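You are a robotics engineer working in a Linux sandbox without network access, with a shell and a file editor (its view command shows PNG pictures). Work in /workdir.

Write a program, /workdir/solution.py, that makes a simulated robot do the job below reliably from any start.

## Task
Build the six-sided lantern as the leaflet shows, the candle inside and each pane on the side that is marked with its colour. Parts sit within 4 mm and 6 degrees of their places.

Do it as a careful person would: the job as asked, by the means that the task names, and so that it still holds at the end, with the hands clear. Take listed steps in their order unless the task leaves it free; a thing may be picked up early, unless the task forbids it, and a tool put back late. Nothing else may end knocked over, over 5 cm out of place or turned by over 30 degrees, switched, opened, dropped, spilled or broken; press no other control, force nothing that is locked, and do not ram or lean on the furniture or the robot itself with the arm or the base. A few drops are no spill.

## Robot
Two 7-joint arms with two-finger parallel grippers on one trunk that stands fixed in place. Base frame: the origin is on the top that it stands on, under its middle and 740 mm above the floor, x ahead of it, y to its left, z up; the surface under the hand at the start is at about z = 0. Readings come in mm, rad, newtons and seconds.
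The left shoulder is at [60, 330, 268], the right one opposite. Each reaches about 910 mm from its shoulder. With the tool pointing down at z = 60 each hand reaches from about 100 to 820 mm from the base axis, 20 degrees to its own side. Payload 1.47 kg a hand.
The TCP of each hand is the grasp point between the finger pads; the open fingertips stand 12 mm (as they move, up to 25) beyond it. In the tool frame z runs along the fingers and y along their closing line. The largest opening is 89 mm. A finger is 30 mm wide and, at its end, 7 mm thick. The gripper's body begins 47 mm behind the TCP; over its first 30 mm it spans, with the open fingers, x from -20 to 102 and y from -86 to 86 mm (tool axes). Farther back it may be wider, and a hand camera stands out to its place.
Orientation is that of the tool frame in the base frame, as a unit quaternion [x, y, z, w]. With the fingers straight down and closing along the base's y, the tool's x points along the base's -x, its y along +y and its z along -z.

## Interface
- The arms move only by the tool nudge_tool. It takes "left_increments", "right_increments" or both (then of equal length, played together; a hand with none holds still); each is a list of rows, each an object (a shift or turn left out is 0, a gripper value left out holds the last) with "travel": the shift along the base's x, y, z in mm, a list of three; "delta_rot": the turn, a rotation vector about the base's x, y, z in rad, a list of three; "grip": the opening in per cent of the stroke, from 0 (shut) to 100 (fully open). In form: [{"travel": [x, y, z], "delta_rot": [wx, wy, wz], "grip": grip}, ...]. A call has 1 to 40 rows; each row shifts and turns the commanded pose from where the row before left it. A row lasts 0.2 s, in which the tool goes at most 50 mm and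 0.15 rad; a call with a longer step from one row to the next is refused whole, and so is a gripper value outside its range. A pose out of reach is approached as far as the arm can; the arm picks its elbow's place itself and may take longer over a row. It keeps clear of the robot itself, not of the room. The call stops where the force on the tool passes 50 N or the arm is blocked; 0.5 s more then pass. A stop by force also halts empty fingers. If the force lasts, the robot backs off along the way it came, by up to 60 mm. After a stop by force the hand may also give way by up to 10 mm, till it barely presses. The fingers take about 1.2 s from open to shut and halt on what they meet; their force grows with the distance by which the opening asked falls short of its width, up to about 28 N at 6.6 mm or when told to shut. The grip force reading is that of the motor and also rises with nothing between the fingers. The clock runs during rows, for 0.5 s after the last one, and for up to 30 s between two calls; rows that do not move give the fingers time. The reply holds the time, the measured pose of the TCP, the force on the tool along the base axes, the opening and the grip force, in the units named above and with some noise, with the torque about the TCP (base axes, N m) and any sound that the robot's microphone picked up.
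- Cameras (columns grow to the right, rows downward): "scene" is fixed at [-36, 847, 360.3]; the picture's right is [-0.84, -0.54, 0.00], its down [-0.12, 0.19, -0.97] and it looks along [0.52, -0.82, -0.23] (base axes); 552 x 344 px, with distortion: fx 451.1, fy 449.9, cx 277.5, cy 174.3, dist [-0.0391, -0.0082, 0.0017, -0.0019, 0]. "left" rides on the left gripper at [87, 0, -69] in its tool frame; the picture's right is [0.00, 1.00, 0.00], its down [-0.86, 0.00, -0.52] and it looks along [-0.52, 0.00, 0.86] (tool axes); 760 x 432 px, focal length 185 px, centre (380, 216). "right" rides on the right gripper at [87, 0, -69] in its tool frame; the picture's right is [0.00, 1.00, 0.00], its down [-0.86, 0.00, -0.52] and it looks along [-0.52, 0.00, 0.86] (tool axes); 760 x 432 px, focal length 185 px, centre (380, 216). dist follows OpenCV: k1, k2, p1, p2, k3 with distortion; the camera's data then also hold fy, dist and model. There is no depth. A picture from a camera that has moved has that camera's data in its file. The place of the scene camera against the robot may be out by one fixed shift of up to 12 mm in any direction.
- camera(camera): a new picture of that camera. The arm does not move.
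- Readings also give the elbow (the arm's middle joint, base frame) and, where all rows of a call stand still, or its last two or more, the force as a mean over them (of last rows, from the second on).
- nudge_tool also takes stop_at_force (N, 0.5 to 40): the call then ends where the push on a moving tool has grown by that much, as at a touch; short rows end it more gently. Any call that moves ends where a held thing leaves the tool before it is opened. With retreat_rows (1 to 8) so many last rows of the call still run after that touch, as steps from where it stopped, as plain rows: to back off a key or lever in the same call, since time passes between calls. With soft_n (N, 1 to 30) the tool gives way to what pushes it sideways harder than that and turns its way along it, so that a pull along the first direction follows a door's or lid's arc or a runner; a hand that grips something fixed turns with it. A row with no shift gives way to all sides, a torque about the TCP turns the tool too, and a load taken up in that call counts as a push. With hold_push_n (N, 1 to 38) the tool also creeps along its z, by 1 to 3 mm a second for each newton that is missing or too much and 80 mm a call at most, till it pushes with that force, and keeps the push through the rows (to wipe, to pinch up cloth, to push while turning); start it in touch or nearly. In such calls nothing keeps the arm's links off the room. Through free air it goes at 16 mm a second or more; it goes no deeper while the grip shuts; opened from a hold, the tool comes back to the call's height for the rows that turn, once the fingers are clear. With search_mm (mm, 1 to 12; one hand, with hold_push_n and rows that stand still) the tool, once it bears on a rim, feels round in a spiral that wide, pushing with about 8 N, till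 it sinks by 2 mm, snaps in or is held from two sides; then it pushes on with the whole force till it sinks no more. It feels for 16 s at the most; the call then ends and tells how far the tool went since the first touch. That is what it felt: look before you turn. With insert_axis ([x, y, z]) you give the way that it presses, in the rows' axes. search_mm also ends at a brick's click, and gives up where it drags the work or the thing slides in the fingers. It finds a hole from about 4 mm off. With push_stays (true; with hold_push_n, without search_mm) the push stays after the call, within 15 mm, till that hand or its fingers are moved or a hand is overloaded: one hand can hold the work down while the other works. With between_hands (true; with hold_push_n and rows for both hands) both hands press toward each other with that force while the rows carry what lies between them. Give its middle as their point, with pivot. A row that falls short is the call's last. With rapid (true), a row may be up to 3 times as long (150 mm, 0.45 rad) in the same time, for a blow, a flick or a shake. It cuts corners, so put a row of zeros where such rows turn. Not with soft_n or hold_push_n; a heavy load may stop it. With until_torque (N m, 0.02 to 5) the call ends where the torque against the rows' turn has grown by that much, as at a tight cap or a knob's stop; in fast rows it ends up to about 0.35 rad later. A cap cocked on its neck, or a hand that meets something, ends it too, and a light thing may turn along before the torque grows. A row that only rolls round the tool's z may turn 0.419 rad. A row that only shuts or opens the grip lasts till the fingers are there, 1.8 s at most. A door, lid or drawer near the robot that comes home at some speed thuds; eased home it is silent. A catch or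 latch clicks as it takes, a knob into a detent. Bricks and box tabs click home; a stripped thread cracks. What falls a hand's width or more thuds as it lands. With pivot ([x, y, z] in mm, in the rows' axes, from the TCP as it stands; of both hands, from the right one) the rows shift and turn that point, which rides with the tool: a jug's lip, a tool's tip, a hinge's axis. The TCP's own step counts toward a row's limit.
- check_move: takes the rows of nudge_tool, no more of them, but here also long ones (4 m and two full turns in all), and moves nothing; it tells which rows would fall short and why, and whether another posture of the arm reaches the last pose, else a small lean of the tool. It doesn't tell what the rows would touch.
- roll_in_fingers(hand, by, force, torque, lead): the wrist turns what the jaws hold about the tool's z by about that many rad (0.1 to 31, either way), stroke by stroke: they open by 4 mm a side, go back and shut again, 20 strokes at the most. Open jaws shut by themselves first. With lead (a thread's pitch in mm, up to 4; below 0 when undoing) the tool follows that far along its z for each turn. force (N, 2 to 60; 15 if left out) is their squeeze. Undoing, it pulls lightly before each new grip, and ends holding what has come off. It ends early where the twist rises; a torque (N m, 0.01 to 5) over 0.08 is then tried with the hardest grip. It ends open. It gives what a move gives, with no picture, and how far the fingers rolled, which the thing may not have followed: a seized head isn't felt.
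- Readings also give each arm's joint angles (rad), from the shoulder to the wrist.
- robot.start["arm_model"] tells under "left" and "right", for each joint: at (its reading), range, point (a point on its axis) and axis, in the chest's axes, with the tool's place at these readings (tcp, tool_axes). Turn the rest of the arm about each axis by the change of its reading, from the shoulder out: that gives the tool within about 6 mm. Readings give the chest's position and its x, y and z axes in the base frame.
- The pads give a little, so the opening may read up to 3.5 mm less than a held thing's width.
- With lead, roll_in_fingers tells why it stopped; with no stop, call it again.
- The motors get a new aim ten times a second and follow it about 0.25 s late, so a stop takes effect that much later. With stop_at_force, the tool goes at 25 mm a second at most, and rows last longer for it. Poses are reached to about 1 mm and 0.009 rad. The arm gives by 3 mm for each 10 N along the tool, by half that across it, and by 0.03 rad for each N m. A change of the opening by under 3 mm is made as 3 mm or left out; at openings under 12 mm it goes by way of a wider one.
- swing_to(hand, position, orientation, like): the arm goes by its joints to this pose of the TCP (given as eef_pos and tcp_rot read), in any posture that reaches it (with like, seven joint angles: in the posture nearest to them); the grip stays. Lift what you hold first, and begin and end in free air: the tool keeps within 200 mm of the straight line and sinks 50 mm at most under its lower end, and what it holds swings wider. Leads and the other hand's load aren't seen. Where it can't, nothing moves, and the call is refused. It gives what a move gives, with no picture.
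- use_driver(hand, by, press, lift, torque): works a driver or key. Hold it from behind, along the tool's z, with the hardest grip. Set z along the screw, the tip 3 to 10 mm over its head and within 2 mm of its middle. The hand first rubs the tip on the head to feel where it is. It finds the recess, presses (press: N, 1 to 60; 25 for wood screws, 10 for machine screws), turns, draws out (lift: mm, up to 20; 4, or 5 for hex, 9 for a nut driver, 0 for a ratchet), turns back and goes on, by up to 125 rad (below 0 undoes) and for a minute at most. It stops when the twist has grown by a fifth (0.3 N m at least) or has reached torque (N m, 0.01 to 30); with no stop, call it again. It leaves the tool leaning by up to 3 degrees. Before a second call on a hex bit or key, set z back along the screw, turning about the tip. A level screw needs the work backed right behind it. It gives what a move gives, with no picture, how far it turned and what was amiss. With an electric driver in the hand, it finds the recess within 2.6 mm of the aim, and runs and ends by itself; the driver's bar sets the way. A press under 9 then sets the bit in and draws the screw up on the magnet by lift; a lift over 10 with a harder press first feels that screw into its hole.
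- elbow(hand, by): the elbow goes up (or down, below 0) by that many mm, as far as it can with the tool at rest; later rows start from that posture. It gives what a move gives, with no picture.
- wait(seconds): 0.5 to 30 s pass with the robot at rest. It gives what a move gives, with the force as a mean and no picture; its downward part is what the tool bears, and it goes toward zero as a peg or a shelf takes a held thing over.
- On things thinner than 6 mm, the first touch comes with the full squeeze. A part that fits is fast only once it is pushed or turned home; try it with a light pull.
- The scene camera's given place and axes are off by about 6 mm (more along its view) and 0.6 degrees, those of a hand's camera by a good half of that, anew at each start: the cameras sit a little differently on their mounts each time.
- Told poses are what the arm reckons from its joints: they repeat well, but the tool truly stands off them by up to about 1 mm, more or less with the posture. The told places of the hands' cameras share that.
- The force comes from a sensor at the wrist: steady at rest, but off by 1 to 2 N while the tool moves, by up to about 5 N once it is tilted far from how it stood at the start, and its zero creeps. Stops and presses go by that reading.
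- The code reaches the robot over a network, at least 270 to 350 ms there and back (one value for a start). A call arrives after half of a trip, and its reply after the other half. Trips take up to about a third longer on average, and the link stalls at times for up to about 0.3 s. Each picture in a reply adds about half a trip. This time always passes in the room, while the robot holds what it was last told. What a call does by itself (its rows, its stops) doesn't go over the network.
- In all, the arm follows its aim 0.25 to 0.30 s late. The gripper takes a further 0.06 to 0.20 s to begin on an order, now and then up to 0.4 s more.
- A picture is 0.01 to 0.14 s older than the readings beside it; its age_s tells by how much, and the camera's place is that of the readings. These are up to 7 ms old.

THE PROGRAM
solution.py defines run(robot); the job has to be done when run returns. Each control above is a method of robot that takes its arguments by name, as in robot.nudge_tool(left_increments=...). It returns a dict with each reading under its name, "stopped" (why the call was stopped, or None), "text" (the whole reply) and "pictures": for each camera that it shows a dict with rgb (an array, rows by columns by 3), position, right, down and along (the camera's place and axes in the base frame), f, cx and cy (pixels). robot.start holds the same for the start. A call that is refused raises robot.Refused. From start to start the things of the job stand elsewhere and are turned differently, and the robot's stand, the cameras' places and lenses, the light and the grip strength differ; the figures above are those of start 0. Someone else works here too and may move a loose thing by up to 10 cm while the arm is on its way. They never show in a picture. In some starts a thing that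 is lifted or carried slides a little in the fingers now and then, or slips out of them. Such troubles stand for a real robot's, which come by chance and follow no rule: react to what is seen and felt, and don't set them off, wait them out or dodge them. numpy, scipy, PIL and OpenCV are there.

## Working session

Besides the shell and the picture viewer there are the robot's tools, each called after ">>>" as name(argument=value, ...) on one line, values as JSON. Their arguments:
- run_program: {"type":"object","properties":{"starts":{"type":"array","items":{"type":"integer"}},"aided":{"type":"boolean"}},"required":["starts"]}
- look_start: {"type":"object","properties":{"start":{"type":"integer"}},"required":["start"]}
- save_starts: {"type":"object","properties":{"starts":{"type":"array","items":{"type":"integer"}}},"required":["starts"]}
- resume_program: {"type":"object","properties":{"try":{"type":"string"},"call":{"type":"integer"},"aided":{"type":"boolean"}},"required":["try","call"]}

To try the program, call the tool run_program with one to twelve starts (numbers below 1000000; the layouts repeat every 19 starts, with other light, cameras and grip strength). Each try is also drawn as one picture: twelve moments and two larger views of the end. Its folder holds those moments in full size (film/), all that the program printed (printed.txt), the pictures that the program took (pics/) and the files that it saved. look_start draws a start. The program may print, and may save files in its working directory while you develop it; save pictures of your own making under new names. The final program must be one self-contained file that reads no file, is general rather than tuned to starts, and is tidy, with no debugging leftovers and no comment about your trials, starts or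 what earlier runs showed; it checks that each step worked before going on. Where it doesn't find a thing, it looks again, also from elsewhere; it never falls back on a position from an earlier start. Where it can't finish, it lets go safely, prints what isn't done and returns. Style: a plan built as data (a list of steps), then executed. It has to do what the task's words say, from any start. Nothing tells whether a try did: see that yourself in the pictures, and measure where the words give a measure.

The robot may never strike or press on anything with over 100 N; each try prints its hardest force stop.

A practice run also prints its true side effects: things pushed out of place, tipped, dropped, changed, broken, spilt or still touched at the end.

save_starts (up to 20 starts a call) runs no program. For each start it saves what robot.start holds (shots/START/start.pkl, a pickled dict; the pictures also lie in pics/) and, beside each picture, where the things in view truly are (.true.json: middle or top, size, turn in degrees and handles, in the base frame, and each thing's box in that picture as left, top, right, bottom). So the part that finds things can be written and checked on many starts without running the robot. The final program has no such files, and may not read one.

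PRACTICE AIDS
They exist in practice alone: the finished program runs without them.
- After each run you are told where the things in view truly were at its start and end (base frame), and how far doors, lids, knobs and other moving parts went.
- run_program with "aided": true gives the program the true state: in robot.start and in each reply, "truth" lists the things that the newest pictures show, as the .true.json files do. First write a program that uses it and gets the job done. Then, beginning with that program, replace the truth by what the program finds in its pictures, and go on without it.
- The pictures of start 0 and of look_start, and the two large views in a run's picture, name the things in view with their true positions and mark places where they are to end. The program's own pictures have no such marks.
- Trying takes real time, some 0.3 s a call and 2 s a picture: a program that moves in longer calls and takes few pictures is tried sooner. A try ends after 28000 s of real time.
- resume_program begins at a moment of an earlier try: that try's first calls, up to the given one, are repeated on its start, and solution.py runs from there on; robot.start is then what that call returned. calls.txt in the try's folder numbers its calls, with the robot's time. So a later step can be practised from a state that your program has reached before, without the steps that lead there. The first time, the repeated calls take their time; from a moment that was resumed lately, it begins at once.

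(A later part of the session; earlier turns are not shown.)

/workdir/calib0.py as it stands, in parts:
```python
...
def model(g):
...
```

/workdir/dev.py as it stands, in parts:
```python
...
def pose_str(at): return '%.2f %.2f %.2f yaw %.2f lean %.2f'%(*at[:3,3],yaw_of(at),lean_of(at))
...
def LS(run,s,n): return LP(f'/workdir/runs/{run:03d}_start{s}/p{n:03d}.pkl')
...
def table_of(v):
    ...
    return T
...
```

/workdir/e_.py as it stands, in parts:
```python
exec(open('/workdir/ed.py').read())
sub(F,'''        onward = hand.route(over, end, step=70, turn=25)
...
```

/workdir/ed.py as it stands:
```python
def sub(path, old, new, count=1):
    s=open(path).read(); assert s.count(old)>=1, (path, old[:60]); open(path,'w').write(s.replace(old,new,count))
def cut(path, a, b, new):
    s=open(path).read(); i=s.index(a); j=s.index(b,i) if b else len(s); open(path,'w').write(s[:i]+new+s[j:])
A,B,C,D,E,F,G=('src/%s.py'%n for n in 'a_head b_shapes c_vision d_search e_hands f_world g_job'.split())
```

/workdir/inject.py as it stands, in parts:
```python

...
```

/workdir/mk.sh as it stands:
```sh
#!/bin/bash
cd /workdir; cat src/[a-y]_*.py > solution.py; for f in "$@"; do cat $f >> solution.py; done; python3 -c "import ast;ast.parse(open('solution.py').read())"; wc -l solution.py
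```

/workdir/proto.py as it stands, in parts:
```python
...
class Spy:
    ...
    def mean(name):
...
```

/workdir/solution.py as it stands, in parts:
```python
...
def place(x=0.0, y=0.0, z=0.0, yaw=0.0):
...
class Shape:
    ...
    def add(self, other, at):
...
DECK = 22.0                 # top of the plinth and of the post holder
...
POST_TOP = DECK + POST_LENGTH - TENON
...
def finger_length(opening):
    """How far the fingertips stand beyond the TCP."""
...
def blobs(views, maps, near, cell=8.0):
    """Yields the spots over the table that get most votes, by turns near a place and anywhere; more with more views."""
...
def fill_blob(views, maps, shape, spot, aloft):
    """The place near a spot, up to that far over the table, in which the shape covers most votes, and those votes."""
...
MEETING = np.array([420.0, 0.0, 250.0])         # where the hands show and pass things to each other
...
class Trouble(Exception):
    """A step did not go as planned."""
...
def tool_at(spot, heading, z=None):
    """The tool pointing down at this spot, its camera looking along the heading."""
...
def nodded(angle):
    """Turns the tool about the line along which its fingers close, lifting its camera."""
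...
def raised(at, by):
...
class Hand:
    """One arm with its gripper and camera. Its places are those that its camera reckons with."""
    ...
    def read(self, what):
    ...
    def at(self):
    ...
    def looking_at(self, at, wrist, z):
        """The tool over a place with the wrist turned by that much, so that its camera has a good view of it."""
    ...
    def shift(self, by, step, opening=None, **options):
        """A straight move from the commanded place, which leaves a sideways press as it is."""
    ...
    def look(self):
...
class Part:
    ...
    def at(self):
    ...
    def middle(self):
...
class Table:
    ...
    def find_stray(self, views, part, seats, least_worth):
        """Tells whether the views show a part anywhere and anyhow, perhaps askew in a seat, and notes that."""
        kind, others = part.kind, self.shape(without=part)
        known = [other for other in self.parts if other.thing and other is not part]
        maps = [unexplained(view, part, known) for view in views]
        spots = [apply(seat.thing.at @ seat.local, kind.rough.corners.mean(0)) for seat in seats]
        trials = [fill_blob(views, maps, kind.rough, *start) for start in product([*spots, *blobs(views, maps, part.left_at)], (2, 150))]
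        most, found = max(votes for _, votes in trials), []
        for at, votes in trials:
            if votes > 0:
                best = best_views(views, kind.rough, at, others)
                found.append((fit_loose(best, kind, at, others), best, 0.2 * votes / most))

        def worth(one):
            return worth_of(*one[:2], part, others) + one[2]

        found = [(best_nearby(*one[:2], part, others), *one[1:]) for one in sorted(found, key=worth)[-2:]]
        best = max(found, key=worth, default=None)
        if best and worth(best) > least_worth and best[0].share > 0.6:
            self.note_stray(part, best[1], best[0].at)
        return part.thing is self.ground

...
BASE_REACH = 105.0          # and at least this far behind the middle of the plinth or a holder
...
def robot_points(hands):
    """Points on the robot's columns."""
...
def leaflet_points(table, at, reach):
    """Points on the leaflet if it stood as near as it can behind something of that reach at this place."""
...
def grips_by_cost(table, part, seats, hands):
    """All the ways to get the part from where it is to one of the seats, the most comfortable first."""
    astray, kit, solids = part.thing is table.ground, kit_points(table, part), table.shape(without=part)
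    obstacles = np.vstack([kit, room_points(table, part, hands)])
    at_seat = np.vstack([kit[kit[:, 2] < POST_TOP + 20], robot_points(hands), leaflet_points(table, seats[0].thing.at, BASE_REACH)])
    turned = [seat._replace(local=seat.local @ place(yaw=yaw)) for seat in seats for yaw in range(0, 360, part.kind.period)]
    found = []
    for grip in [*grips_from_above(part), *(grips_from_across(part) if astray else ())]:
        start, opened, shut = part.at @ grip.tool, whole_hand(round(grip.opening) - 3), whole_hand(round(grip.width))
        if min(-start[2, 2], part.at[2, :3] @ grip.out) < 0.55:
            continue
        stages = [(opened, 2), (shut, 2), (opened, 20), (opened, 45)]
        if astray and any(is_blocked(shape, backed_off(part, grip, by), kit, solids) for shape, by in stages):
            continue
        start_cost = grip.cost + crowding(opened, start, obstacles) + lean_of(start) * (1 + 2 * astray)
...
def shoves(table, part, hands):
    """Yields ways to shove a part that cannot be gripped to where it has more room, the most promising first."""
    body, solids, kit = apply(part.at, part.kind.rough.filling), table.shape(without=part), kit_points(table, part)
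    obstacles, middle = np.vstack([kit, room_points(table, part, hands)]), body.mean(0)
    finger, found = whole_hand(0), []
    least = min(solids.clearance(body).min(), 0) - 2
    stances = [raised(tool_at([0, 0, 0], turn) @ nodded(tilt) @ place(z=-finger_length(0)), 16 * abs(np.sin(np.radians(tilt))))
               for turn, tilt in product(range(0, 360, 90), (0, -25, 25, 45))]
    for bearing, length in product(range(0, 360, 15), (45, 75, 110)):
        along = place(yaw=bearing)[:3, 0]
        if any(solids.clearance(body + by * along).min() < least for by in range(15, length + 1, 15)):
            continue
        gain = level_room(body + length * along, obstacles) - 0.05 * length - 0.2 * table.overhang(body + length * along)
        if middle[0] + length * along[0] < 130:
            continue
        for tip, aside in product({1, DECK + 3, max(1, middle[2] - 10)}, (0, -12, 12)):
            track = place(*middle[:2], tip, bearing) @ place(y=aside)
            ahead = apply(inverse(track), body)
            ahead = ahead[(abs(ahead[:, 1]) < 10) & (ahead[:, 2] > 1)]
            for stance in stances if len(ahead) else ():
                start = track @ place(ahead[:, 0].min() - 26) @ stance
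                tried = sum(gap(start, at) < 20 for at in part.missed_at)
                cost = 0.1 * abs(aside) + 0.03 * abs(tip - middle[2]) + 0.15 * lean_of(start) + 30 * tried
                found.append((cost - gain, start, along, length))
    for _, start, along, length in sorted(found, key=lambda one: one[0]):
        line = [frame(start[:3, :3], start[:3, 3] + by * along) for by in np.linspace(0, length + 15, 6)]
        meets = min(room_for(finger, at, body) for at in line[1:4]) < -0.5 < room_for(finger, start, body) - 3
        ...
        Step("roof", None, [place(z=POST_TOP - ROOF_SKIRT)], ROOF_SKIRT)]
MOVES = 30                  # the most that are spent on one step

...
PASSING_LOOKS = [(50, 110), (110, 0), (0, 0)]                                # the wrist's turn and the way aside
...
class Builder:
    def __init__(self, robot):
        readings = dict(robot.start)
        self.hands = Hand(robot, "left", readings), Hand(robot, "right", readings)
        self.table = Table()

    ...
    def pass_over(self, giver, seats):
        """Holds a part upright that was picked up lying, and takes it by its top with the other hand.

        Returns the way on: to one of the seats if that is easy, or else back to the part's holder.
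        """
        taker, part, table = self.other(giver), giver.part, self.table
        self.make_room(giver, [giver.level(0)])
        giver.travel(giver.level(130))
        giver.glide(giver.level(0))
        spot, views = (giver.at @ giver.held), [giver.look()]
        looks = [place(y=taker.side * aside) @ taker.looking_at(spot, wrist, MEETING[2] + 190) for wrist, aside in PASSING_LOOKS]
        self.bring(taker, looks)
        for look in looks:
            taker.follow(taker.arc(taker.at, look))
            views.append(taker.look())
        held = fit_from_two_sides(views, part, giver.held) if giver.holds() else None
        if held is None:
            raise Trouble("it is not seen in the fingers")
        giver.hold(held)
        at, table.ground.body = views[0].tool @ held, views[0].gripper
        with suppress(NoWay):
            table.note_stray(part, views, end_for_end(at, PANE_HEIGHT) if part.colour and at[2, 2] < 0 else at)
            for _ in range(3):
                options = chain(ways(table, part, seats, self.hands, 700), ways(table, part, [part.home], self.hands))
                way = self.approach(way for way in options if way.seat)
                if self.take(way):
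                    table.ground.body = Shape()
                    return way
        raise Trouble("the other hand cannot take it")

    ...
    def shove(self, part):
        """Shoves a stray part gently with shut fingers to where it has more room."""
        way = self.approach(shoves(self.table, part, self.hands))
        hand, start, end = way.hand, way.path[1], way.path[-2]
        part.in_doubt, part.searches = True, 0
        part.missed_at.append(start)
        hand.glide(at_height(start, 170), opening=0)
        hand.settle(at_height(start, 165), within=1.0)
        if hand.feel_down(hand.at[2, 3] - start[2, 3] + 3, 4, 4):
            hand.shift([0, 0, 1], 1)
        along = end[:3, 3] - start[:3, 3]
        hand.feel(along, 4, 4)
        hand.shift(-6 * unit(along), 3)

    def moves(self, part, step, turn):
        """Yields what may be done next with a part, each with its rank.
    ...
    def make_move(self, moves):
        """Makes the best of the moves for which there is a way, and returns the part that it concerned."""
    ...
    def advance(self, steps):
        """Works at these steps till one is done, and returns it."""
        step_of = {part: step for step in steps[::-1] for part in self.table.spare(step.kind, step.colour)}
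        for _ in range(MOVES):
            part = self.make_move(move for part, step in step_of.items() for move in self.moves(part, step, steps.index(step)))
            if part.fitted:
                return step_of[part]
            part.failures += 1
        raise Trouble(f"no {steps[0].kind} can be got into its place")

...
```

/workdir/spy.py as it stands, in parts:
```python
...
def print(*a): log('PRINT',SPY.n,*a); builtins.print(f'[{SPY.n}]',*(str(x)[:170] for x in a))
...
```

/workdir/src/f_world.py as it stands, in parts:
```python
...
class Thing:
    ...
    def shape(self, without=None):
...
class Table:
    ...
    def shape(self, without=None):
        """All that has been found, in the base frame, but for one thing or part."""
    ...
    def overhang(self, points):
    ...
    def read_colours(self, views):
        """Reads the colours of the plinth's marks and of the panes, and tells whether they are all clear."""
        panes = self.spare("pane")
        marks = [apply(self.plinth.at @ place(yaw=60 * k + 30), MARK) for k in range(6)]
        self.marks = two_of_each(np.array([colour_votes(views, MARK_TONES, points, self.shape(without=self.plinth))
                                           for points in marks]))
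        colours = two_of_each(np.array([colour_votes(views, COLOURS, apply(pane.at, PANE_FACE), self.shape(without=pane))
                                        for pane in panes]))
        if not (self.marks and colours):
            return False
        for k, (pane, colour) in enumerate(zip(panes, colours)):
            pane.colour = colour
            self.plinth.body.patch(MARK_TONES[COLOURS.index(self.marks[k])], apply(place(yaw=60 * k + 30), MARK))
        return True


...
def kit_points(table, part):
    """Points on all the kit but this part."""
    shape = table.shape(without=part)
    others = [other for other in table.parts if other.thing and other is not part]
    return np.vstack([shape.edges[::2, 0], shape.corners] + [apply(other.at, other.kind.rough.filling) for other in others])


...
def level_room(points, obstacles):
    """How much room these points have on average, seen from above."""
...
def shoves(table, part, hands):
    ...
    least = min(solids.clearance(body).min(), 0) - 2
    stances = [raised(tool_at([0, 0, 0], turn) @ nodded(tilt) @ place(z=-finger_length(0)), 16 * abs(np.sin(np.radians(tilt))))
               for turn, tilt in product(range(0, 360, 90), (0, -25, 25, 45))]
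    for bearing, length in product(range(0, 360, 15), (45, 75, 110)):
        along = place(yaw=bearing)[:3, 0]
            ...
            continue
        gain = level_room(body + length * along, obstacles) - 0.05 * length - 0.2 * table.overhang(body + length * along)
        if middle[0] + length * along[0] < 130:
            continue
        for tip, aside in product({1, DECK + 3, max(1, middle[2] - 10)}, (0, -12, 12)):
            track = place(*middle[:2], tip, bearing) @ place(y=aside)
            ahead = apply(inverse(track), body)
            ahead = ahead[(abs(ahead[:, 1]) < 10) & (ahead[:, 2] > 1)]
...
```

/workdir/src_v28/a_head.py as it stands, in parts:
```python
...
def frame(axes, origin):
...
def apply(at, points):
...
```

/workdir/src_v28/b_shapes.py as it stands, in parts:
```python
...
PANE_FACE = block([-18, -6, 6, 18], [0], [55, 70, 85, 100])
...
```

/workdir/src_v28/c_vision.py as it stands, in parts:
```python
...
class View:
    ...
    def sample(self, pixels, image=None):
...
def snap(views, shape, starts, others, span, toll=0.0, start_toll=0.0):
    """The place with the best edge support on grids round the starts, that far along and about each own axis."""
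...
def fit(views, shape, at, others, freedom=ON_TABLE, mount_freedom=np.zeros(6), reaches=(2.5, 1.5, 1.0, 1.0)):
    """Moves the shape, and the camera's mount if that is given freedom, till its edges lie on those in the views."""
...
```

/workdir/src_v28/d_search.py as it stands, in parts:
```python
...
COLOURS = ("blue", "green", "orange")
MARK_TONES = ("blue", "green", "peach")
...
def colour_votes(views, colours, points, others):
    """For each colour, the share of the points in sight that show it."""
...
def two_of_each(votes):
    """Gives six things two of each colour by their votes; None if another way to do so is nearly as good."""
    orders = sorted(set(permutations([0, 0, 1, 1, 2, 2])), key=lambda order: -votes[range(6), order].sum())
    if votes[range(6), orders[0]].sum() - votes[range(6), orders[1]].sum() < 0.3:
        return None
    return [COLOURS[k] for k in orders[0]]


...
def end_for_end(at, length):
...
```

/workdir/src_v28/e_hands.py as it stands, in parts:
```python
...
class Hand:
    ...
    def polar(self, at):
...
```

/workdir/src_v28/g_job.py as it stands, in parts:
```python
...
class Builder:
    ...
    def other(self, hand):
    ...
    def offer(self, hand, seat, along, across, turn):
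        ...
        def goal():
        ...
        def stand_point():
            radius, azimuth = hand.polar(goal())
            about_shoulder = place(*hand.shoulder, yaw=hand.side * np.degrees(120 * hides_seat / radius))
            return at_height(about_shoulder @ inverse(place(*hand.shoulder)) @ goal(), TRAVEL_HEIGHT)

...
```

```bash
cd /workdir; cp -r src src_v29; cat > /tmp/e1.py <<'EOF'
exec(open('/workdir/ed.py').read())
sub(G,'MOVES = 30                  # the most that are spent on one step','MOVES, PATIENCE = 30, 1500  # the most moves and seconds that are spent on one step')
sub(G,'''        readings = dict(robot.start)
        self.hands = Hand(robot, "left", readings), Hand(robot, "right", readings)
''','''        self.readings = dict(robot.start)
        self.hands = Hand(robot, "left", self.readings), Hand(robot, "right", self.readings)
''')
cut(G,'''        for _ in range(MOVES):
            part = self.make_move''','''        raise Trouble(f"no {steps[0].kind}''','''        deadline = self.readings["time_s"] + PATIENCE
        for _ in range(MOVES):
            part = self.make_move(move for part, step in step_of.items()
                                  for move in self.moves(part, step, steps.index(step)))
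            if part.fitted:
                return step_of[part]
            if self.readings["time_s"] > deadline:
                break
            part.failures += 1
''')
sub(F,'product({1, DECK + 3, max(1, middle[2] - 10)}','product({1, DECK + 1, max(1, middle[2] - 10)}')
sub(F,'(ahead[:, 2] > 1)]','(ahead[:, 2] > 2)]')
EOF
python3 /tmp/e1.py; ./mk.sh; cat t45.py; grep -n "SHOVE\|FOUND\|NO WAY" runs/036_start55/printed.txt | head -30; python3 -m pyflakes solution.py 2>&1 | head; awk 'length>125{print FILENAME": "FNR": "length}' src/*.py
```

```text
1942 solution.py
# plans for the stray in the state saved with a picture:  RUN:START:N ...
exec(open('dev.py').read())
import time
ims=[]
for a in sys.argv[1:]:
    run,s,n=map(int,a.split(':'))
    class R: start=pickle.load(open(f'shots/{s%19}/start.pkl','rb'))
    rd=dict(R.start); H=Hand(R,'left',rd),Hand(R,'right',rd)
    for m,t in tags(run,s):
        if m>=n:
            v=LS(run,s,m); T=table_of(v)
            if T.ground.parts: break
    part=T.ground.parts[0]
    if '=' in os.environ.get('FIX','') and run==36 and s==49: part.local=place(237,-29,0,0)@place(*-part.middle[:2,3],77-part.middle[2,3])@part.local
    seats=T.free_seats([x for x in PLAN if x.kind==part.kind.name and x.colour==part.colour][0])
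    for name,gen in (('way',ways(T,part,seats,H)),('shove',shoves(T,part,H))):
        t0=time.time(); w=next(gen,None)
        print(a,m,part.kind.name,part.middle[:3,3].round(),'lean %.0f'%lean_of(part.at),name,w and (w.hand.name,w.joints,w.grip and (w.grip.purpose,w.grip.cost),'lean %.0f'%lean_of(w.path[0])),'%.1fs'%(time.time()-t0))
        m_=np.full((300,300,3),255,np.uint8); c=part.middle[:3,3]
        P=lambda p:np.int32(np.c_[150-(p[:,1]-c[1])*0.8,150-(p[:,0]-c[0])*0.8])
        for q in P(np.vstack([kit_points(T,part),robot_points(H)])): cv2.circle(m_,tuple(q.tolist()),1,(90,90,90))
        for q in P(apply(part.at,part.kind.rough.filling)): cv2.circle(m_,tuple(q.tolist()),1,(0,160,0))
        if w:
            for tool,op,col in ([(part.at@w.grip.tool,w.grip.opening,(255,0,255))] if w.grip else [(w.path[1],0,(0,0,255)),(w.path[-2],0,(255,0,0))]):
                for c0,_ in whole_hand(round(op)).solids: cv2.polylines(m_,[cv2.convexHull(P(apply(tool,c0)))],True,col)
        cv2.putText(m_,a+' '+name,(2,14),0,0.45,(0,0,255),1); ims.append(m_)
tile(ims,4)
4:[82] FOUND ('post holder', '[245. 304.  70.] err [ 0.3 -0.2 -0. ] lean 0.0/0 yaw -103/-102') 
7:[112] FOUND ('table', '[262. 116.   9.] err [ 0.5 -0.3 -0.3] lean 90.0/90 yaw -7/173') 
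13:[223] FOUND ('table', '[272. 237.  32.] err [ 0.4 -1.   0.8] lean 90.0/90 yaw -27/153') 
15:[256] FOUND ('table', '[252. -10.   9.] err [ 1.1  0.2 -0. ] lean 90.0/90 yaw -5/175') 
21:[499] FOUND ('table', '[470. -57.   2.] err [ 1.6 -0.3  0. ] lean 90.0/90 yaw -112/68') 
22:[499] NO WAY ways
23:[499] NO WAY shoves
24:[531] NO WAY ways
25:[531] NO WAY shoves
28:[560] FOUND ('table', '[ 357. -276.   18.] err [0.9 0.2 0.4] lean 72.8/106 yaw -170/10') 
32:[616] NO WAY ways
33:[616] NO WAY shoves
37:[684] FOUND ('table', '[472. -57.   2.] err [1.1 0.5 0. ] lean 90.0/90 yaw 60/60') 
38:[684] NO WAY ways
39:[686] SHOVE right [390. -67.  26.] [447. -52.  26.]
40:[707] FOUND ('table', '[472. -58.   2.] err [1.  0.4 0. ] lean 90.0/90 yaw -120/60') 
41:[709] SHOVE right [389. -67.  26.] [447. -52.  26.]
42:[730] FOUND ('table', '[472. -57.   2.] err [1.2 0.5 0. ] lean 90.0/90 yaw -120/60') 
43:[730] NO WAY ways
44:[732] SHOVE right [389. -67.  26.] [447. -52.  26.]
45:[754] FOUND ('table', '[472. -58.   2.] err [1.  0.4 0. ] lean 90.0/90 yaw -120/60') 
47:[784] FOUND ('table', '[258. -63.   2.] err [1.  0.5 0. ] lean 90.0/90 yaw -160/-160') 
python3.13: No module named pyflakes
src/f_world.py: 205: 137
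src/f_world.py: 359: 132
src/f_world.py: 445: 127
src/g_job.py: 215: 129
```

```bash
cd /workdir; sed -n 686,698p runs/036_start55/calls.txt | cut -c1-260; sed -n 36,48p runs/036_start55/printed.txt | cut -c1-220; ls runs/036_start55 | head -20; ls runs/036_start55 | grep -c pkl
```

```text
686 1454.2 s check_move
687 1457.5 s nudge_tool
688 1459.0 s nudge_tool
689 1466.0 s nudge_tool
690 1467.0 s nudge_tool
691 1470.9 s nudge_tool
692 1472.2 s nudge_tool
693 1476.7 s nudge_tool
694 1482.2 s swing_to
695 1482.5 s camera
696 1485.9 s swing_to
697 1486.2 s camera
698 1489.5 s swing_to
[669] orange pane: the fingers did not get hold of it
[684] FOUND ('table', '[472. -57.   2.] err [1.1 0.5 0. ] lean 90.0/90 yaw 60/60') 
[684] NO WAY ways
[686] SHOVE right [390. -67.  26.] [447. -52.  26.]
[707] FOUND ('table', '[472. -58.   2.] err [1.  0.4 0. ] lean 90.0/90 yaw -120/60') 
[709] SHOVE right [389. -67.  26.] [447. -52.  26.]
[730] FOUND ('table', '[472. -57.   2.] err [1.2 0.5 0. ] lean 90.0/90 yaw -120/60') 
[730] NO WAY ways
[732] SHOVE right [389. -67.  26.] [447. -52.  26.]
[754] FOUND ('table', '[472. -58.   2.] err [1.  0.4 0. ] lean 90.0/90 yaw -120/60') 
[756] WAY move right cost 651 lean 20
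[784] FOUND ('table', '[258. -63.   2.] err [1.  0.5 0. ] lean 90.0/90 yaw -160/-160') 
[786] WAY pass right cost 300 lean 0
calls.txt
film
film.png
log.txt
p003.pkl
p005.pkl
p007.pkl
p009.pkl
p012.pkl
p014.pkl
p016.pkl
p018.pkl
p023.pkl
p025.pkl
p027.pkl
p029.pkl
p034.pkl
p036.pkl
p047.pkl
p051.pkl
197
```

```bash
cd /workdir; cat dev.py; python3 t45.py 36:55:685
```

```text
import pickle,glob,sys,os,json
for f in sorted(glob.glob('/workdir/src/[a-y]_*.py')): exec(compile(open(f).read(),f,'exec'))
np.set_printoptions(precision=2,suppress=True,linewidth=200)
def pose_str(at): return '%.2f %.2f %.2f yaw %.2f lean %.2f'%(*at[:3,3],yaw_of(at),lean_of(at))
def draw(view,items,others=None,k=2,grip=False):
    m=cv2.resize(view.rgb[...,::-1].astype(np.uint8),None,fx=k,fy=k,interpolation=cv2.INTER_CUBIC)
    for shape,at in items:
        p,_=shape.outline(apply(inverse(at),view.camera[:3,3])); p=apply(at,p)
        ok=view.shows(p,Shape().add(shape,at),others or Shape())
        for q in view.pixels(p[ok]): cv2.circle(m,tuple(np.rint(((q+.5)*k-.5)*4).astype(int).tolist()),2,(255,255,0),-1,cv2.LINE_AA,2)
    if grip:
        for c,_ in view.gripper.solids[2:]:
            cv2.polylines(m,[cv2.convexHull(np.rint(view.pixels(c)*k).astype(np.int32))],True,(0,0,255))
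    return m
def crop(view,m,pts,k,size=(500,400)):
    q=view.pixels(np.atleast_2d(pts)).mean(0)*k
    return cv2.getRectSubPix(m,size,(float(round(q[0]))+.5,float(round(q[1]))+.5))
def tile(ims,n,name='/workdir/v.png'):
    ims=list(ims)
    while len(ims)%n: ims.append(ims[0]*0)
    cv2.imwrite(name,np.vstack([np.hstack(ims[i:i+n]) for i in range(0,len(ims),n)]))
def LV(run,n,mount=None):
    r=pickle.load(open(glob.glob(f'/workdir/runs/{run:03d}_*/p{n:03d}.pkl')[0],'rb'))
    v=View(r['p'],r.get('mount',np.eye(4)) if mount is None else twist(mount),r['read'][r['hand']+'_opening']); v.rec=r; return v
def ortho(v,at,hw,hh,s):
    j,i=np.meshgrid(np.arange(-hw,hw,s),np.arange(hh,-hh,-s))
    q=v.pixels(apply(at,np.stack([j,i,0*j],-1))).astype(np.float32)
    return cv2.remap(v.rgb[...,::-1].astype(np.uint8),q[...,0],q[...,1],cv2.INTER_CUBIC)
def LP(path,mount=None):
    r=pickle.load(open(path,'rb'))
    v=View(r['p'],r.get('mount',np.eye(4)) if mount is None else twist(mount),r['read'][r['hand']+'_opening']); v.rec=r; v.path=path; return v
def LS(run,s,n): return LP(f'/workdir/runs/{run:03d}_start{s}/p{n:03d}.pkl')
def tags(run,s):
    return sorted((int(os.path.basename(f)[1:-4]),pickle.load(open(f,'rb'))['tag']) for f in glob.glob(f'/workdir/runs/{run:03d}_start{s}/p*.pkl'))
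def truth_of(d):
    T=[]
    for f in sorted(glob.glob(d+'/p*.pkl'))[:12]: T+=pickle.load(open(f,'rb'))['truth']
    def g(n):
        c=[place(*t['centre'][:2],0,t['yaw']) for t in T if t['name']==n]
        if c: return c[0]
        key=n.split()[0]
        c={tuple(t['centre']):t for t in T if t['name'].endswith(key)}
        return place(*np.mean([k[:2] for k in c],0),0,list(c.values())[0]['yaw'])
    return {k:g(n) for k,n in dict(plinth='lantern plinth',posts='post holder',panes='pane holder',candle='flameless votive',roof='lantern roof').items()}
def dirs():
    D={}
    for d in sorted(glob.glob('/workdir/runs/01[45]_start*')): D[int(d.split('start')[-1])]=d
    return [D[k] for k in sorted(D)]
def surveys(d): return [LP(f) for f in sorted(glob.glob(d+'/p*.pkl'))[:4]]
def twelve(d):
    F=sorted(glob.glob(d+'/p*.pkl')); M={}
    for f in F[12:]:
        r=pickle.load(open(f,'rb')); M[r['hand']]=r['mount']
        if len(M)==2: break
    V=[LP(f) for f in F[:12]]
    for v in V: v.mount=M.get(v.rec['hand'],v.mount)
    return V
PLINTH=plinth_shape()
def table_of(v):
    T=Table(); s=v.rec['state']; T.marks=s['marks']
    for t,at in zip(T.things,s['things']): t.at=at
    for p,(k,c,th,local,fitted) in zip(T.parts,s['parts']):
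        p.colour=c; p.fitted=fitted; p.move_to(None if th is None else (T.things+[T.ground])[th],local)
    return T
def true_in_hand(v,key):
    c=[t for t in v.rec['truth'] if t['name'].endswith(key)]
    return min(c,key=lambda t:np.linalg.norm(v.tool[:3,3]-t['centre']-[0,0,40]))
36:55:685 695 pane [472. -57.   2.] lean 90 way ('right', array([ 0.65,  0.01,  0.  ,  1.88, -0.  ,  1.25,  1.17]), ('pass', 322), 'lean 0') 0.4s
36:55:685 695 pane [472. -57.   2.] lean 90 shove ('right', array([ 0.67, -0.19,  0.  ,  2.09, -0.  ,  1.24,  1.98]), None, 'lean 0') 0.4s
```

```bash
cd /workdir; cat > /tmp/v1.py <<'EOF'
exec(open('dev.py').read())
plan=cv2.imread('v.png')
ims=[cv2.resize(LS(36,55,n).rgb[...,::-1],None,fx=0.8,fy=0.8) for n in (695,697)]
w=ims[0].shape[1]*2
p=np.zeros((300,w,3),np.uint8); p[:,:min(w,plan.shape[1])]=plan[:,:w]
cv2.imwrite('v2.png',np.vstack([np.hstack(ims),p]))
T=table_of(LS(36,55,695))
for t in T.things: print(t.name,pose_str(t.at))
EOF
python3 /tmp/v1.py; grep -n "^\[68[0-9]\|^\[69[0-9]" runs/036_start55/log.txt | cut -c1-200 | head
```

```text
plinth 368.16 42.52 0.00 yaw 33.91 lean 0.00
roof 493.81 342.63 0.00 yaw 29.88 lean 0.00
post holder 274.55 296.95 0.00 yaw 77.13 lean 0.00
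pane holder 405.66 -170.88 0.00 yaw 87.65 lean 0.00
candle 220.15 162.84 0.00 yaw 0.00 lean 0.00
267:[684 1435s] search pane holder {'near': True} 405.7 -170.9 0.0 y87.6 l0.0 0.98
268:[684 1435s]   locate pane [-0.3  0.2  2.  -0.2 -1.9 -1. ] s0.25 n183 sd [0.7 0.8 1.6 0.6 0.6 0.8]
269:[684 1435s] NOT SITTING
273:[699 1490s] search pane holder {'near': True} 405.4 -170.8 0.0 y87.7 l0.0 0.98
274:[699 1490s]   locate pane [ 0.3  0.   1.6  0.5  0.1 -1.6] s0.21 n156 sd [0.7 0.8 1.9 0.6 0.6 0.9]
275:[699 1490s] NOT SITTING
```

View /workdir/v2.png

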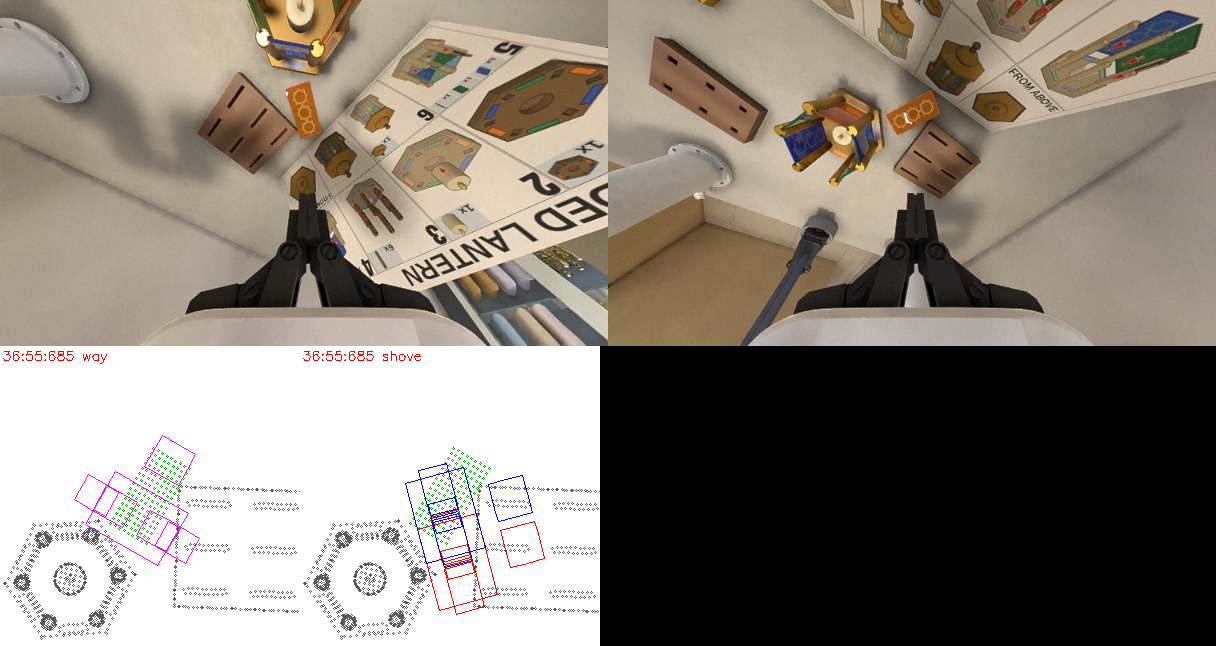

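```bash
cd /workdir; cat > /tmp/e2.py <<'EOF'
exec(open('/workdir/ed.py').read())
sub(F,'product({1, DECK + 1, max(1, middle[2] - 10)}','product({1, DECK + 3, max(1, middle[2] - 10)}')
sub(F,'(ahead[:, 2] > 2)]','(ahead[:, 2] > 1)]')
sub(G,'''            hand.shift([0, 0, 1], 1)
        along =''','''            hand.shift([0, 0, 1], 1)
        if hand.at[2, 3] > start[2, 3] + 8:
            raise Trouble("the fingers do not get down beside it")
        along =''')
# long lines
sub(F,'''        trials = [fill_blob(views, maps, kind.rough, *start) for start in product([*spots, *blobs(views, maps, part.left_at)], (2, 150))]
''','''        spots += blobs(views, maps, part.left_at)
        trials = [fill_blob(views, maps, kind.rough, spot, aloft) for spot, aloft in product(spots, (2, 150))]
''')
sub(F,'''    at_seat = np.vstack([kit[kit[:, 2] < POST_TOP + 20], robot_points(hands), leaflet_points(table, seats[0].thing.at, BASE_REACH)])
''','''    at_seat = np.vstack([kit[kit[:, 2] < POST_TOP + 20], robot_points(hands),
                         leaflet_points(table, seats[0].thing.at, BASE_REACH)])
''')
sub(F,'''    stances = [raised(tool_at([0, 0, 0], turn) @ nodded(tilt) @ place(z=-finger_length(0)), 16 * abs(np.sin(np.radians(tilt))))
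''','''    stances = [tool_at([0, 0, 16 * abs(np.sin(np.radians(tilt)))], turn) @ nodded(tilt) @ place(z=-finger_length(0))
''')
sub(G,'''        looks = [place(y=taker.side * aside) @ taker.looking_at(spot, wrist, MEETING[2] + 190) for wrist, aside in PASSING_LOOKS]
''','''        looks = [place(y=taker.side * aside) @ taker.looking_at(spot, wrist, MEETING[2] + 190)
                 for wrist, aside in PASSING_LOOKS]
''')
sub(G,'spot, views = (giver.at @ giver.held), [giver.look()]','spot, views = giver.at @ giver.held, [giver.look()]')
EOF
python3 /tmp/e2.py; ./mk.sh; awk 'length>120{print FILENAME": "FNR": "length}' src/*.py; cat > /tmp/unused.py <<'EOF'
import ast,re,collections
src=open('/workdir/solution.py').read(); t=ast.parse(src)
words=collections.Counter(re.findall(r'[A-Za-z_][A-Za-z_0-9]*',src))
names=set()
for n in ast.walk(t):
    if isinstance(n,(ast.FunctionDef,ast.ClassDef)): names.add(n.name)
    elif isinstance(n,ast.Name) and isinstance(n.ctx,ast.Store): names.add(n.id)
    elif isinstance(n,ast.Attribute) and isinstance(n.ctx,ast.Store): names.add(n.attr)
    elif isinstance(n,ast.alias): names.add(n.asname or n.name)
    elif isinstance(n,ast.arg): names.add(n.arg)
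print('once:',[n for n in names if words[n]<2])
# locals stored but never loaded within function
for f in ast.walk(t):
    if isinstance(f,ast.FunctionDef):
        st={n.id for n in ast.walk(f) if isinstance(n,ast.Name) and isinstance(n.ctx,ast.Store)}|{a.arg for a in f.args.args}
        ld={n.id for n in ast.walk(f) if isinstance(n,ast.Name) and isinstance(n.ctx,ast.Load)}
        u=st-ld-{'_','self'}
        if u: print(f.name,u)
at_st={n.attr for n in ast.walk(t) if isinstance(n,ast.Attribute) and isinstance(n.ctx,ast.Store)}
at_ld={n.attr for n in ast.walk(t) if isinstance(n,ast.Attribute) and isinstance(n.ctx,ast.Load)}
print('attrs never read',at_st-at_ld)
print('spread' in at_ld)
EOF
python3 /tmp/unused.py
```

```text
1947 solution.py
src/d_search.py: 115: 121
src/d_search.py: 156: 121
src/d_search.py: 171: 125
src/d_search.py: 181: 125
src/d_search.py: 205: 121
src/d_search.py: 213: 122
src/e_hands.py: 68: 122
src/f_world.py: 130: 124
src/f_world.py: 176: 123
src/f_world.py: 254: 121
src/f_world.py: 326: 124
src/f_world.py: 362: 124
src/f_world.py: 453: 121
once: ['run']
likely_places {'layer'}
offer {'azimuth'}
stand_point {'azimuth'}
attrs never read set()
False
```

```bash
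cd /workdir; for p in d_search:115 d_search:156 d_search:171 d_search:181 d_search:205 d_search:213 e_hands:68 f_world:130 f_world:176 f_world:254 f_world:326 f_world:362 f_world:453; do f=${p%%:*}; n=${p##*:}; sed -n ${n}p src/$f.py; done; grep -n "spread" src/*.py spy.py inject.py
```

```text
    """Votes for each pixel: for the part's colour in patches of its size, but not where a known part accounts for it."""
            merit += view.sample(pixels, votes).mean(1) * np.sqrt(abs(np.linalg.det(spread.transpose(0, 2, 1) @ spread)))
    along, across = np.arange(-25.0, length + 26), np.array([-radius - 4, *radius * np.linspace(-0.76, 0.76, 7), radius + 4])
    choices = [turned @ place(z=shift) for turned in (np.eye(4), end_for_end(np.eye(4), length)) for shift in range(-22, 23)]
    """How well a fit agrees with the views in its edges and its colour without lying inside other parts; 1.5 at best."""
    """Fits a loose part again from places scattered round the best one so far, since one fit may stick at wrong edges."""
        self.tool = frame(Rotation.from_matrix(np.transpose(model["tool_axes"])).as_matrix(), np.add(model["tcp"], chest))
        return [part for part in self.parts if not part.fitted and part.kind.name == kind and colour in (None, part.colour)]
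        fits = [fit(views, shape, snap(views, shape, [at], others, [0, 0, 2, 0, 0, 0]), others, freedom) for at in guesses]
        colours = two_of_each(np.array([colour_votes(views, COLOURS, apply(pane.at, PANE_FACE), self.shape(without=pane))
    return np.vstack([shape.edges[::2, 0], shape.corners] + [apply(other.at, other.kind.rough.filling) for other in others])
    turned = [seat._replace(local=seat.local @ place(yaw=yaw)) for seat in seats for yaw in range(0, 360, part.kind.period)]
        gain = level_room(body + length * along, obstacles) - 0.05 * length - 0.2 * table.overhang(body + length * along)
src/c_vision.py:5:Fit = namedtuple("Fit", "at share count spread")
src/c_vision.py:131:    spread = np.zeros(12)
src/c_vision.py:132:    spread[free] = np.sqrt(np.diag(np.linalg.inv(information)))
src/c_vision.py:133:    return Fit(at, (found * (abs(miss) < 0.8)).sum() / max(1, len(miss)), len(miss), spread[:6])
src/d_search.py:155:            spread = pixels - pixels.mean(1, keepdims=True)
src/d_search.py:156:            merit += view.sample(pixels, votes).mean(1) * np.sqrt(abs(np.linalg.det(spread.transpose(0, 2, 1) @ spread)))
spy.py:42:spy(Table,'locate',lambda r,T,v,p,g:f'  locate {p.kind.name} {untwist(inverse(g[0])@r.at).round(1)} s{r.share:.2f} n{r.count} sd {r.spread.round(1)}')
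```

```bash
cd /workdir; cat > /tmp/e3.py <<'EOF'
exec(open('/workdir/ed.py').read())
sub(C,'"at share count spread")','"at share count")      # the place, and the share and number of edge points that agree and are seen')
sub(C,'Fit = namedtuple("Fit", "at share count")      # the place, and the share and number of edge points that agree and are seen','''
# A shape's place, the share of its edge points in sight that lie on edges in the pictures, and how many are in sight.
Fit = namedtuple("Fit", "at share count")''')
sub(C,'''    spread = np.zeros(12)
    spread[free] = np.sqrt(np.diag(np.linalg.inv(information)))
''','')
sub(C,', len(miss), spread[:6])',', len(miss))')
sub('spy.py'," sd {r.spread.round(1)}","")
sub(D,"Votes for each pixel: for the part's colour in patches of its size, but not where a known part accounts for it.","Votes for each pixel: for the part's colour in patches of its size, unless a known part accounts for it.")
sub(D,'''            merit += view.sample(pixels, votes).mean(1) * np.sqrt(abs(np.linalg.det(spread.transpose(0, 2, 1) @ spread)))
''','''            area = np.sqrt(abs(np.linalg.det(spread.transpose(0, 2, 1) @ spread)))
            merit += area * view.sample(pixels, votes).mean(1)
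''')
sub(D,'''    along, across = np.arange(-25.0, length + 26), np.array([-radius - 4, *radius * np.linspace(-0.76, 0.76, 7), radius + 4])
''','''    along = np.arange(-25.0, length + 26)
    across = np.array([-radius - 4, *radius * np.linspace(-0.76, 0.76, 7), radius + 4])
''')
sub(D,'''    choices = [turned @ place(z=shift) for turned in (np.eye(4), end_for_end(np.eye(4), length)) for shift in range(-22, 23)]
''','''    choices = [end @ place(z=by) for end in (np.eye(4), end_for_end(np.eye(4), length)) for by in range(-22, 23)]
''')
sub(D,"How well a fit agrees with the views in its edges and its colour without lying inside other parts; 1.5 at best.","How well a fit agrees with the views in edges and colour without lying inside other parts; 1.5 at best.")
sub(D,"Fits a loose part again from places scattered round the best one so far, since one fit may stick at wrong edges.","Fits a loose part again from places round the best one so far, since one fit may stick at wrong edges.")
sub(E,'''        self.tool = frame(Rotation.from_matrix(np.transpose(model["tool_axes"])).as_matrix(), np.add(model["tcp"], chest))
''','''        tool_axes = Rotation.from_matrix(np.transpose(model["tool_axes"])).as_matrix()
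        self.tool = frame(tool_axes, np.add(model["tcp"], chest))
''')
sub(F,'''        return [part for part in self.parts if not part.fitted and part.kind.name == kind and colour in (None, part.colour)]
''','''        return [part for part in self.parts
                if not part.fitted and part.kind.name == kind and colour in (None, part.colour)]
''')
sub(F,'''        fits = [fit(views, shape, snap(views, shape, [at], others, [0, 0, 2, 0, 0, 0]), others, freedom) for at in guesses]
''','''        starts = [snap(views, shape, [at], others, [0, 0, 2, 0, 0, 0]) for at in guesses]
        fits = [fit(views, shape, at, others, freedom) for at in starts]
''')
cut(F,'''        self.marks = two_of_each(np.array(''','''        if not (self.marks and colours)''','''        faces = [(apply(pane.at, PANE_FACE), self.shape(without=pane)) for pane in panes]
        self.marks = two_of_each([colour_votes(views, MARK_TONES, mark, self.shape(without=self.plinth)) for mark in marks])
        colours = two_of_each([colour_votes(views, COLOURS, *face) for face in faces])
''')
sub(F,'''        self.marks = two_of_each([colour_votes(views, MARK_TONES, mark, self.shape(without=self.plinth)) for mark in marks])
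''','''        others = self.shape(without=self.plinth)
        self.marks = two_of_each([colour_votes(views, MARK_TONES, mark, others) for mark in marks])
''')
cut(D,'''    orders = sorted(set(permutations''','''    return [COLOURS[k] for k in orders[0]]''','''    def total(order):
        return sum(vote[k] for vote, k in zip(votes, order))

    orders = sorted(set(permutations([0, 0, 1, 1, 2, 2])), key=total, reverse=True)
    if total(orders[0]) - total(orders[1]) < 0.3:
        return None
''')
sub(F,'''    others = [other for other in table.parts if other.thing and other is not part]
    return np.vstack([shape.edges[::2, 0], shape.corners] + [apply(other.at, other.kind.rough.filling) for other in others])
''','''    others = [apply(other.at, other.kind.rough.filling) for other in table.parts if other.thing and other is not part]
    return np.vstack([shape.edges[::2, 0], shape.corners, *others])
''')
sub(F,'''    turned = [seat._replace(local=seat.local @ place(yaw=yaw)) for seat in seats for yaw in range(0, 360, part.kind.period)]
''','''    turned = [seat._replace(local=seat.local @ place(yaw=yaw))
              for seat in seats for yaw in range(0, 360, part.kind.period)]
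''')
sub(F,'''        gain = level_room(body + length * along, obstacles) - 0.05 * length - 0.2 * table.overhang(body + length * along)
        if middle[0] + length * along[0] < 130:
            continue
''','''        if middle[0] + length * along[0] < 130:
            continue
        shoved = body + length * along
        gain = level_room(shoved, obstacles) - 0.05 * length - 0.2 * table.overhang(shoved)
''')
sub(G,'''            radius, azimuth = hand.polar(goal())
''','''            radius = hand.polar(goal())[0]
''')
EOF
python3 /tmp/e3.py; ./mk.sh; awk 'length>120{print FILENAME": "FNR": "length}' src/*.py; python3 /tmp/unused.py; grep -n -B2 -A3 "^Fit = " src/c_vision.py; grep -n -A22 "def read_colours" src/f_world.py; tail -c 200 src/c_vision.py | cat -A | tail -3; head -3 src/d_search.py | cat -A | cut -c1-50; cat t46.py
```

```text
1957 solution.py
once: ['run']
likely_places {'layer'}
attrs never read set()
False
5-
6-# A shape's place, the share of its edge points in sight that lie on edges in the pictures, and how many are in sight.
7:Fit = namedtuple("Fit", "at share count")
8-
9-
10-class View:
250:    def read_colours(self, views):
251-        """Reads the colours of the plinth's marks and of the panes, and tells whether they are all clear."""
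252-        panes = self.spare("pane")
253-        marks = [apply(self.plinth.at @ place(yaw=60 * k + 30), MARK) for k in range(6)]
254-        faces = [(apply(pane.at, PANE_FACE), self.shape(without=pane)) for pane in panes]
255-        others = self.shape(without=self.plinth)
256-        self.marks = two_of_each([colour_votes(views, MARK_TONES, mark, others) for mark in marks])
257-        colours = two_of_each([colour_votes(views, COLOURS, *face) for face in faces])
258-        if not (self.marks and colours):
259-            return False
260-        for k, (pane, colour) in enumerate(zip(panes, colours)):
261-            pane.colour = colour
262-            self.plinth.body.patch(MARK_TONES[COLOURS.index(self.marks[k])], apply(place(yaw=60 * k + 30), MARK))
263-        return True
264-
265-
266-# ---------------------------------------------------------------- choosing a grip
267-
268-# In the part's frame: the tool's place and the direction from which it comes. A grip serves to "seat" the part, to
269-# "pass" it to the other hand, or only to "move" it to where there is more room.
270-Grip = namedtuple("Grip", "tool out across purpose width opening cost")
271-Way = namedtuple("Way", "hand part grip seat joints path")
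272-CAMERA_HOUSING = block(np.linspace(62, 106, 5), np.linspace(-24, 24, 5), np.linspace(-150, -56, 9))
    at = place(x, y, 0, yaw_of(sightings[-1][1]))$
    return fit(views, shape, at, Shape(), ON_TABLE, np.array([3, 3, 3, 0.6, 0.6, 0.6]), (4, 2.5, 1.5, 1, 1))$
$
$
$
# Ranges of log(red / green), log(green / blue) an
# normal plans for all layouts from the true places
exec(open('dev.py').read())
import time
for s in map(int,sys.argv[1:]):
    class R: start=pickle.load(open(f'shots/{s}/start.pkl','rb'))
    rd=dict(R.start); H=Hand(R,'left',rd),Hand(R,'right',rd)
    ds=[d for d in sorted(glob.glob('runs/0[123]*_start*')) if int(d.split('start')[-1])%19==s]
    T=None
    for d in ds[::-1]:
        for f in sorted(glob.glob(d+'/p*.pkl'))[12:16]:
            r=pickle.load(open(f,'rb'))
            if 'state' in r and r['state']['marks'] and len(r['state']['things'])==5 and len(r['state']['parts'][0])==5:
                T=table_of(LP(f)); break
        if T: break
    if not T: print(s,'no state'); continue
    out=[]; t0=time.time()
    for step in PLAN:
        seats=T.free_seats(step); w=None
        for part in sorted([p for p in T.spare(step.kind,step.colour) if p.thing],key=lambda p:min(h.polar(p.at)[0] for h in H)):
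            w=next(ways(T,part,seats,H),None)
            if w: break
        if not w: out.append('NONE:'+step.kind); continue
        ex=[r for r in EXTRA_ROOMS if w.hand.arm.follows(w.joints,w.path,w.hand.elbow_room+r)][0]
        c=[g[0] for g in grips_by_cost(T,part,seats,H) if g[1] is w.hand and np.allclose(g[2].tool,w.grip.tool)][0]
        out.append(f'{w.hand.name[0]}{w.grip.cost}/{c:.0f}'+(f'+E{ex}' if ex else ''))
        part.move_to(w.seat.thing,w.seat.local); part.fitted=True
    print(s,' '.join(out),'%.0fs'%(time.time()-t0),flush=True)
```

```bash
cd /workdir; python3 - <<'EOF'
exec(open('/workdir/ed.py').read())
s=open(C).read().rstrip('\n')+'\n'; open(C,'w').write(s)
s=open(D).read().lstrip('\n'); open(D,'w').write('\n\n# ---------------------------------------------------------------- colours\n\n'+s)
EOF
./mk.sh; python3 - <<'EOF'
import re
s=open('/workdir/solution.py').read()
print('triple blank',[s[:m.start()].count('\n') for m in re.finditer(r'\n\n\n\n',s)])
for m in re.finditer(r'(\n*)# -{20,} .*(\n+)',s): print(len(m.group(1)),len(m.group(2)),m.group(0).strip()[60:])
EOF
nproc; (python3 t46.py 0 1 2 3 4 > /tmp/o1 2>&1 & python3 t46.py 5 6 7 8 9 > /tmp/o2 2>&1 & python3 t46.py 10 11 12 13 14 > /tmp/o3 2>&1 & python3 t46.py 15 16 17 18 > /tmp/o4 2>&1 & wait); cat /tmp/o[1-4]
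```

```text
1958 solution.py
triple blank []
3 2 ------ places
3 2 ------ the kit
3 2 ------ seeing
3 2 ------ colours
3 2 ------ a part that may lie anyhow
3 2 ------ a part in the fingers
2 2 ------ moving
3 2 ------ what stands on the table
3 2 ------ choosing a grip
3 2 ------ the job
2
0 l0/276 l60/246 l35/140 l50/205 l10/140 l0/139 l0/162 r0/303 r0/292 r0/300 r0/302 r0/312 r0/321 l0/98 13s
1 l0/238 l25/154 l25/177 l25/109 l10/112 l10/129 l0/115 r0/290 r0/300 r0/308 r0/308 r0/300 r0/291 l0/59 9s
2 l0/256 l25/151 l25/176 l0/72 l10/110 l60/162 l25/161 r25/412 l0/282 r0/300 l0/395 l0/271 l0/245 l0/64 12s
3 r0/283 l60/271 l10/165 l0/213 l10/165 l0/144 l0/160 r0/289 r0/278 r0/293 r0/287 r0/295 r0/314 l0/105 11s
4 l0/264 l0/157 l0/156 l0/115 l10/152 l10/171 l0/134 r25/403 r0/274 r0/277 r0/282 r0/294 r0/299 l0/87 9s
5 l60/397 l25/159 l25/111 l25/139 l35/136 l0/130 l10/129 r0/290 l0/287 r0/307 r0/289 r0/300 l0/257 l0/68 13s
6 l110/1197 l0/180 l0/177 l10/145 l0/155 l10/171 l0/180 r25/407 r0/269 r0/280 r0/281 r0/286 r0/302 l0/108 12s
7 l0/289 l0/167 l50/194 l0/147 l10/142 l10/184 l0/175 r0/295 r0/291 r0/280 r0/274 r0/292 r0/294 l0/110 11s
8 l25/332 l60/208 l70/191 l35/125 l0/107 l10/129 l0/133 r0/292 r0/304 r0/285 r0/343 r0/325 r0/309 l0/77 10s
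9 r0/288 l60/184 l25/198 l10/121 l25/175 l10/145 l0/162 r0/321 r0/304 r0/306 r0/312 r0/317 r0/327 l0/90 7s
10 r0/277 l60/217 l60/182 l25/147 l10/138 l0/144 l60/195 r0/302 r0/315 r0/292 r0/293 r0/294 r0/295 l0/88 11s
11 l0/259 l0/152 l60/175 l10/120 l0/117 l10/126 l0/151 r0/278 r0/276 r0/265 r0/260 r0/273 r0/279 l0/82 12s
12 l0/263 l25/181 l0/172 l10/122 l0/138 l60/174 l0/159 r0/311 r0/295 r0/282 r0/290 r0/287 r0/304 l0/89 10s
13 r0/281 l170/649 l60/226 l85/200+E60 l60/200 l120/277 l40/186 r0/305 r0/305 r0/285 r0/284 r0/284 r0/296 l0/91 14s
14 r0/259 l0/137 l0/82 l0/117 l10/113 l0/144 l10/156 r0/297 r0/292 r0/281 r0/276 r0/283 r0/289 l0/82 7s
15 l0/256 l0/140 l10/156 l0/98 l60/175 l10/132 l10/144 r25/368+E60 r0/262 r0/253 r25/382 r0/284 r0/266 l0/81 12s
16 l0/416 l0/137 l0/88 l0/110 l10/122 l0/139 l10/160 r60/786 r0/260 r0/280 r25/388 r0/278 r0/302 l0/86 11s
17 l0/266 l25/177 l0/120 l0/93 l10/125 l0/148 l10/150 r0/298 r0/311 r0/296 r0/294 r0/289 r0/291 l0/91 11s
18 l0/256 l60/176 l25/188 l35/152 l0/123 l10/152 l0/148 r0/275 r0/249 r0/240 r0/252 r25/680 r0/262 l0/88 11s
```

```bash
cd /workdir; sed -i '1i\\' src/e_hands.py; ./mk.sh; grep -c -i "spy\|inject\|pickle\|truth" solution.py; rm -rf src_v30; cp -r src src_v30; cp solution.py sol_v30.py; df -h /workdir | tail -1
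```

```text
1959 solution.py
0
/dev/vda        252G   19G   63G  23% /
```

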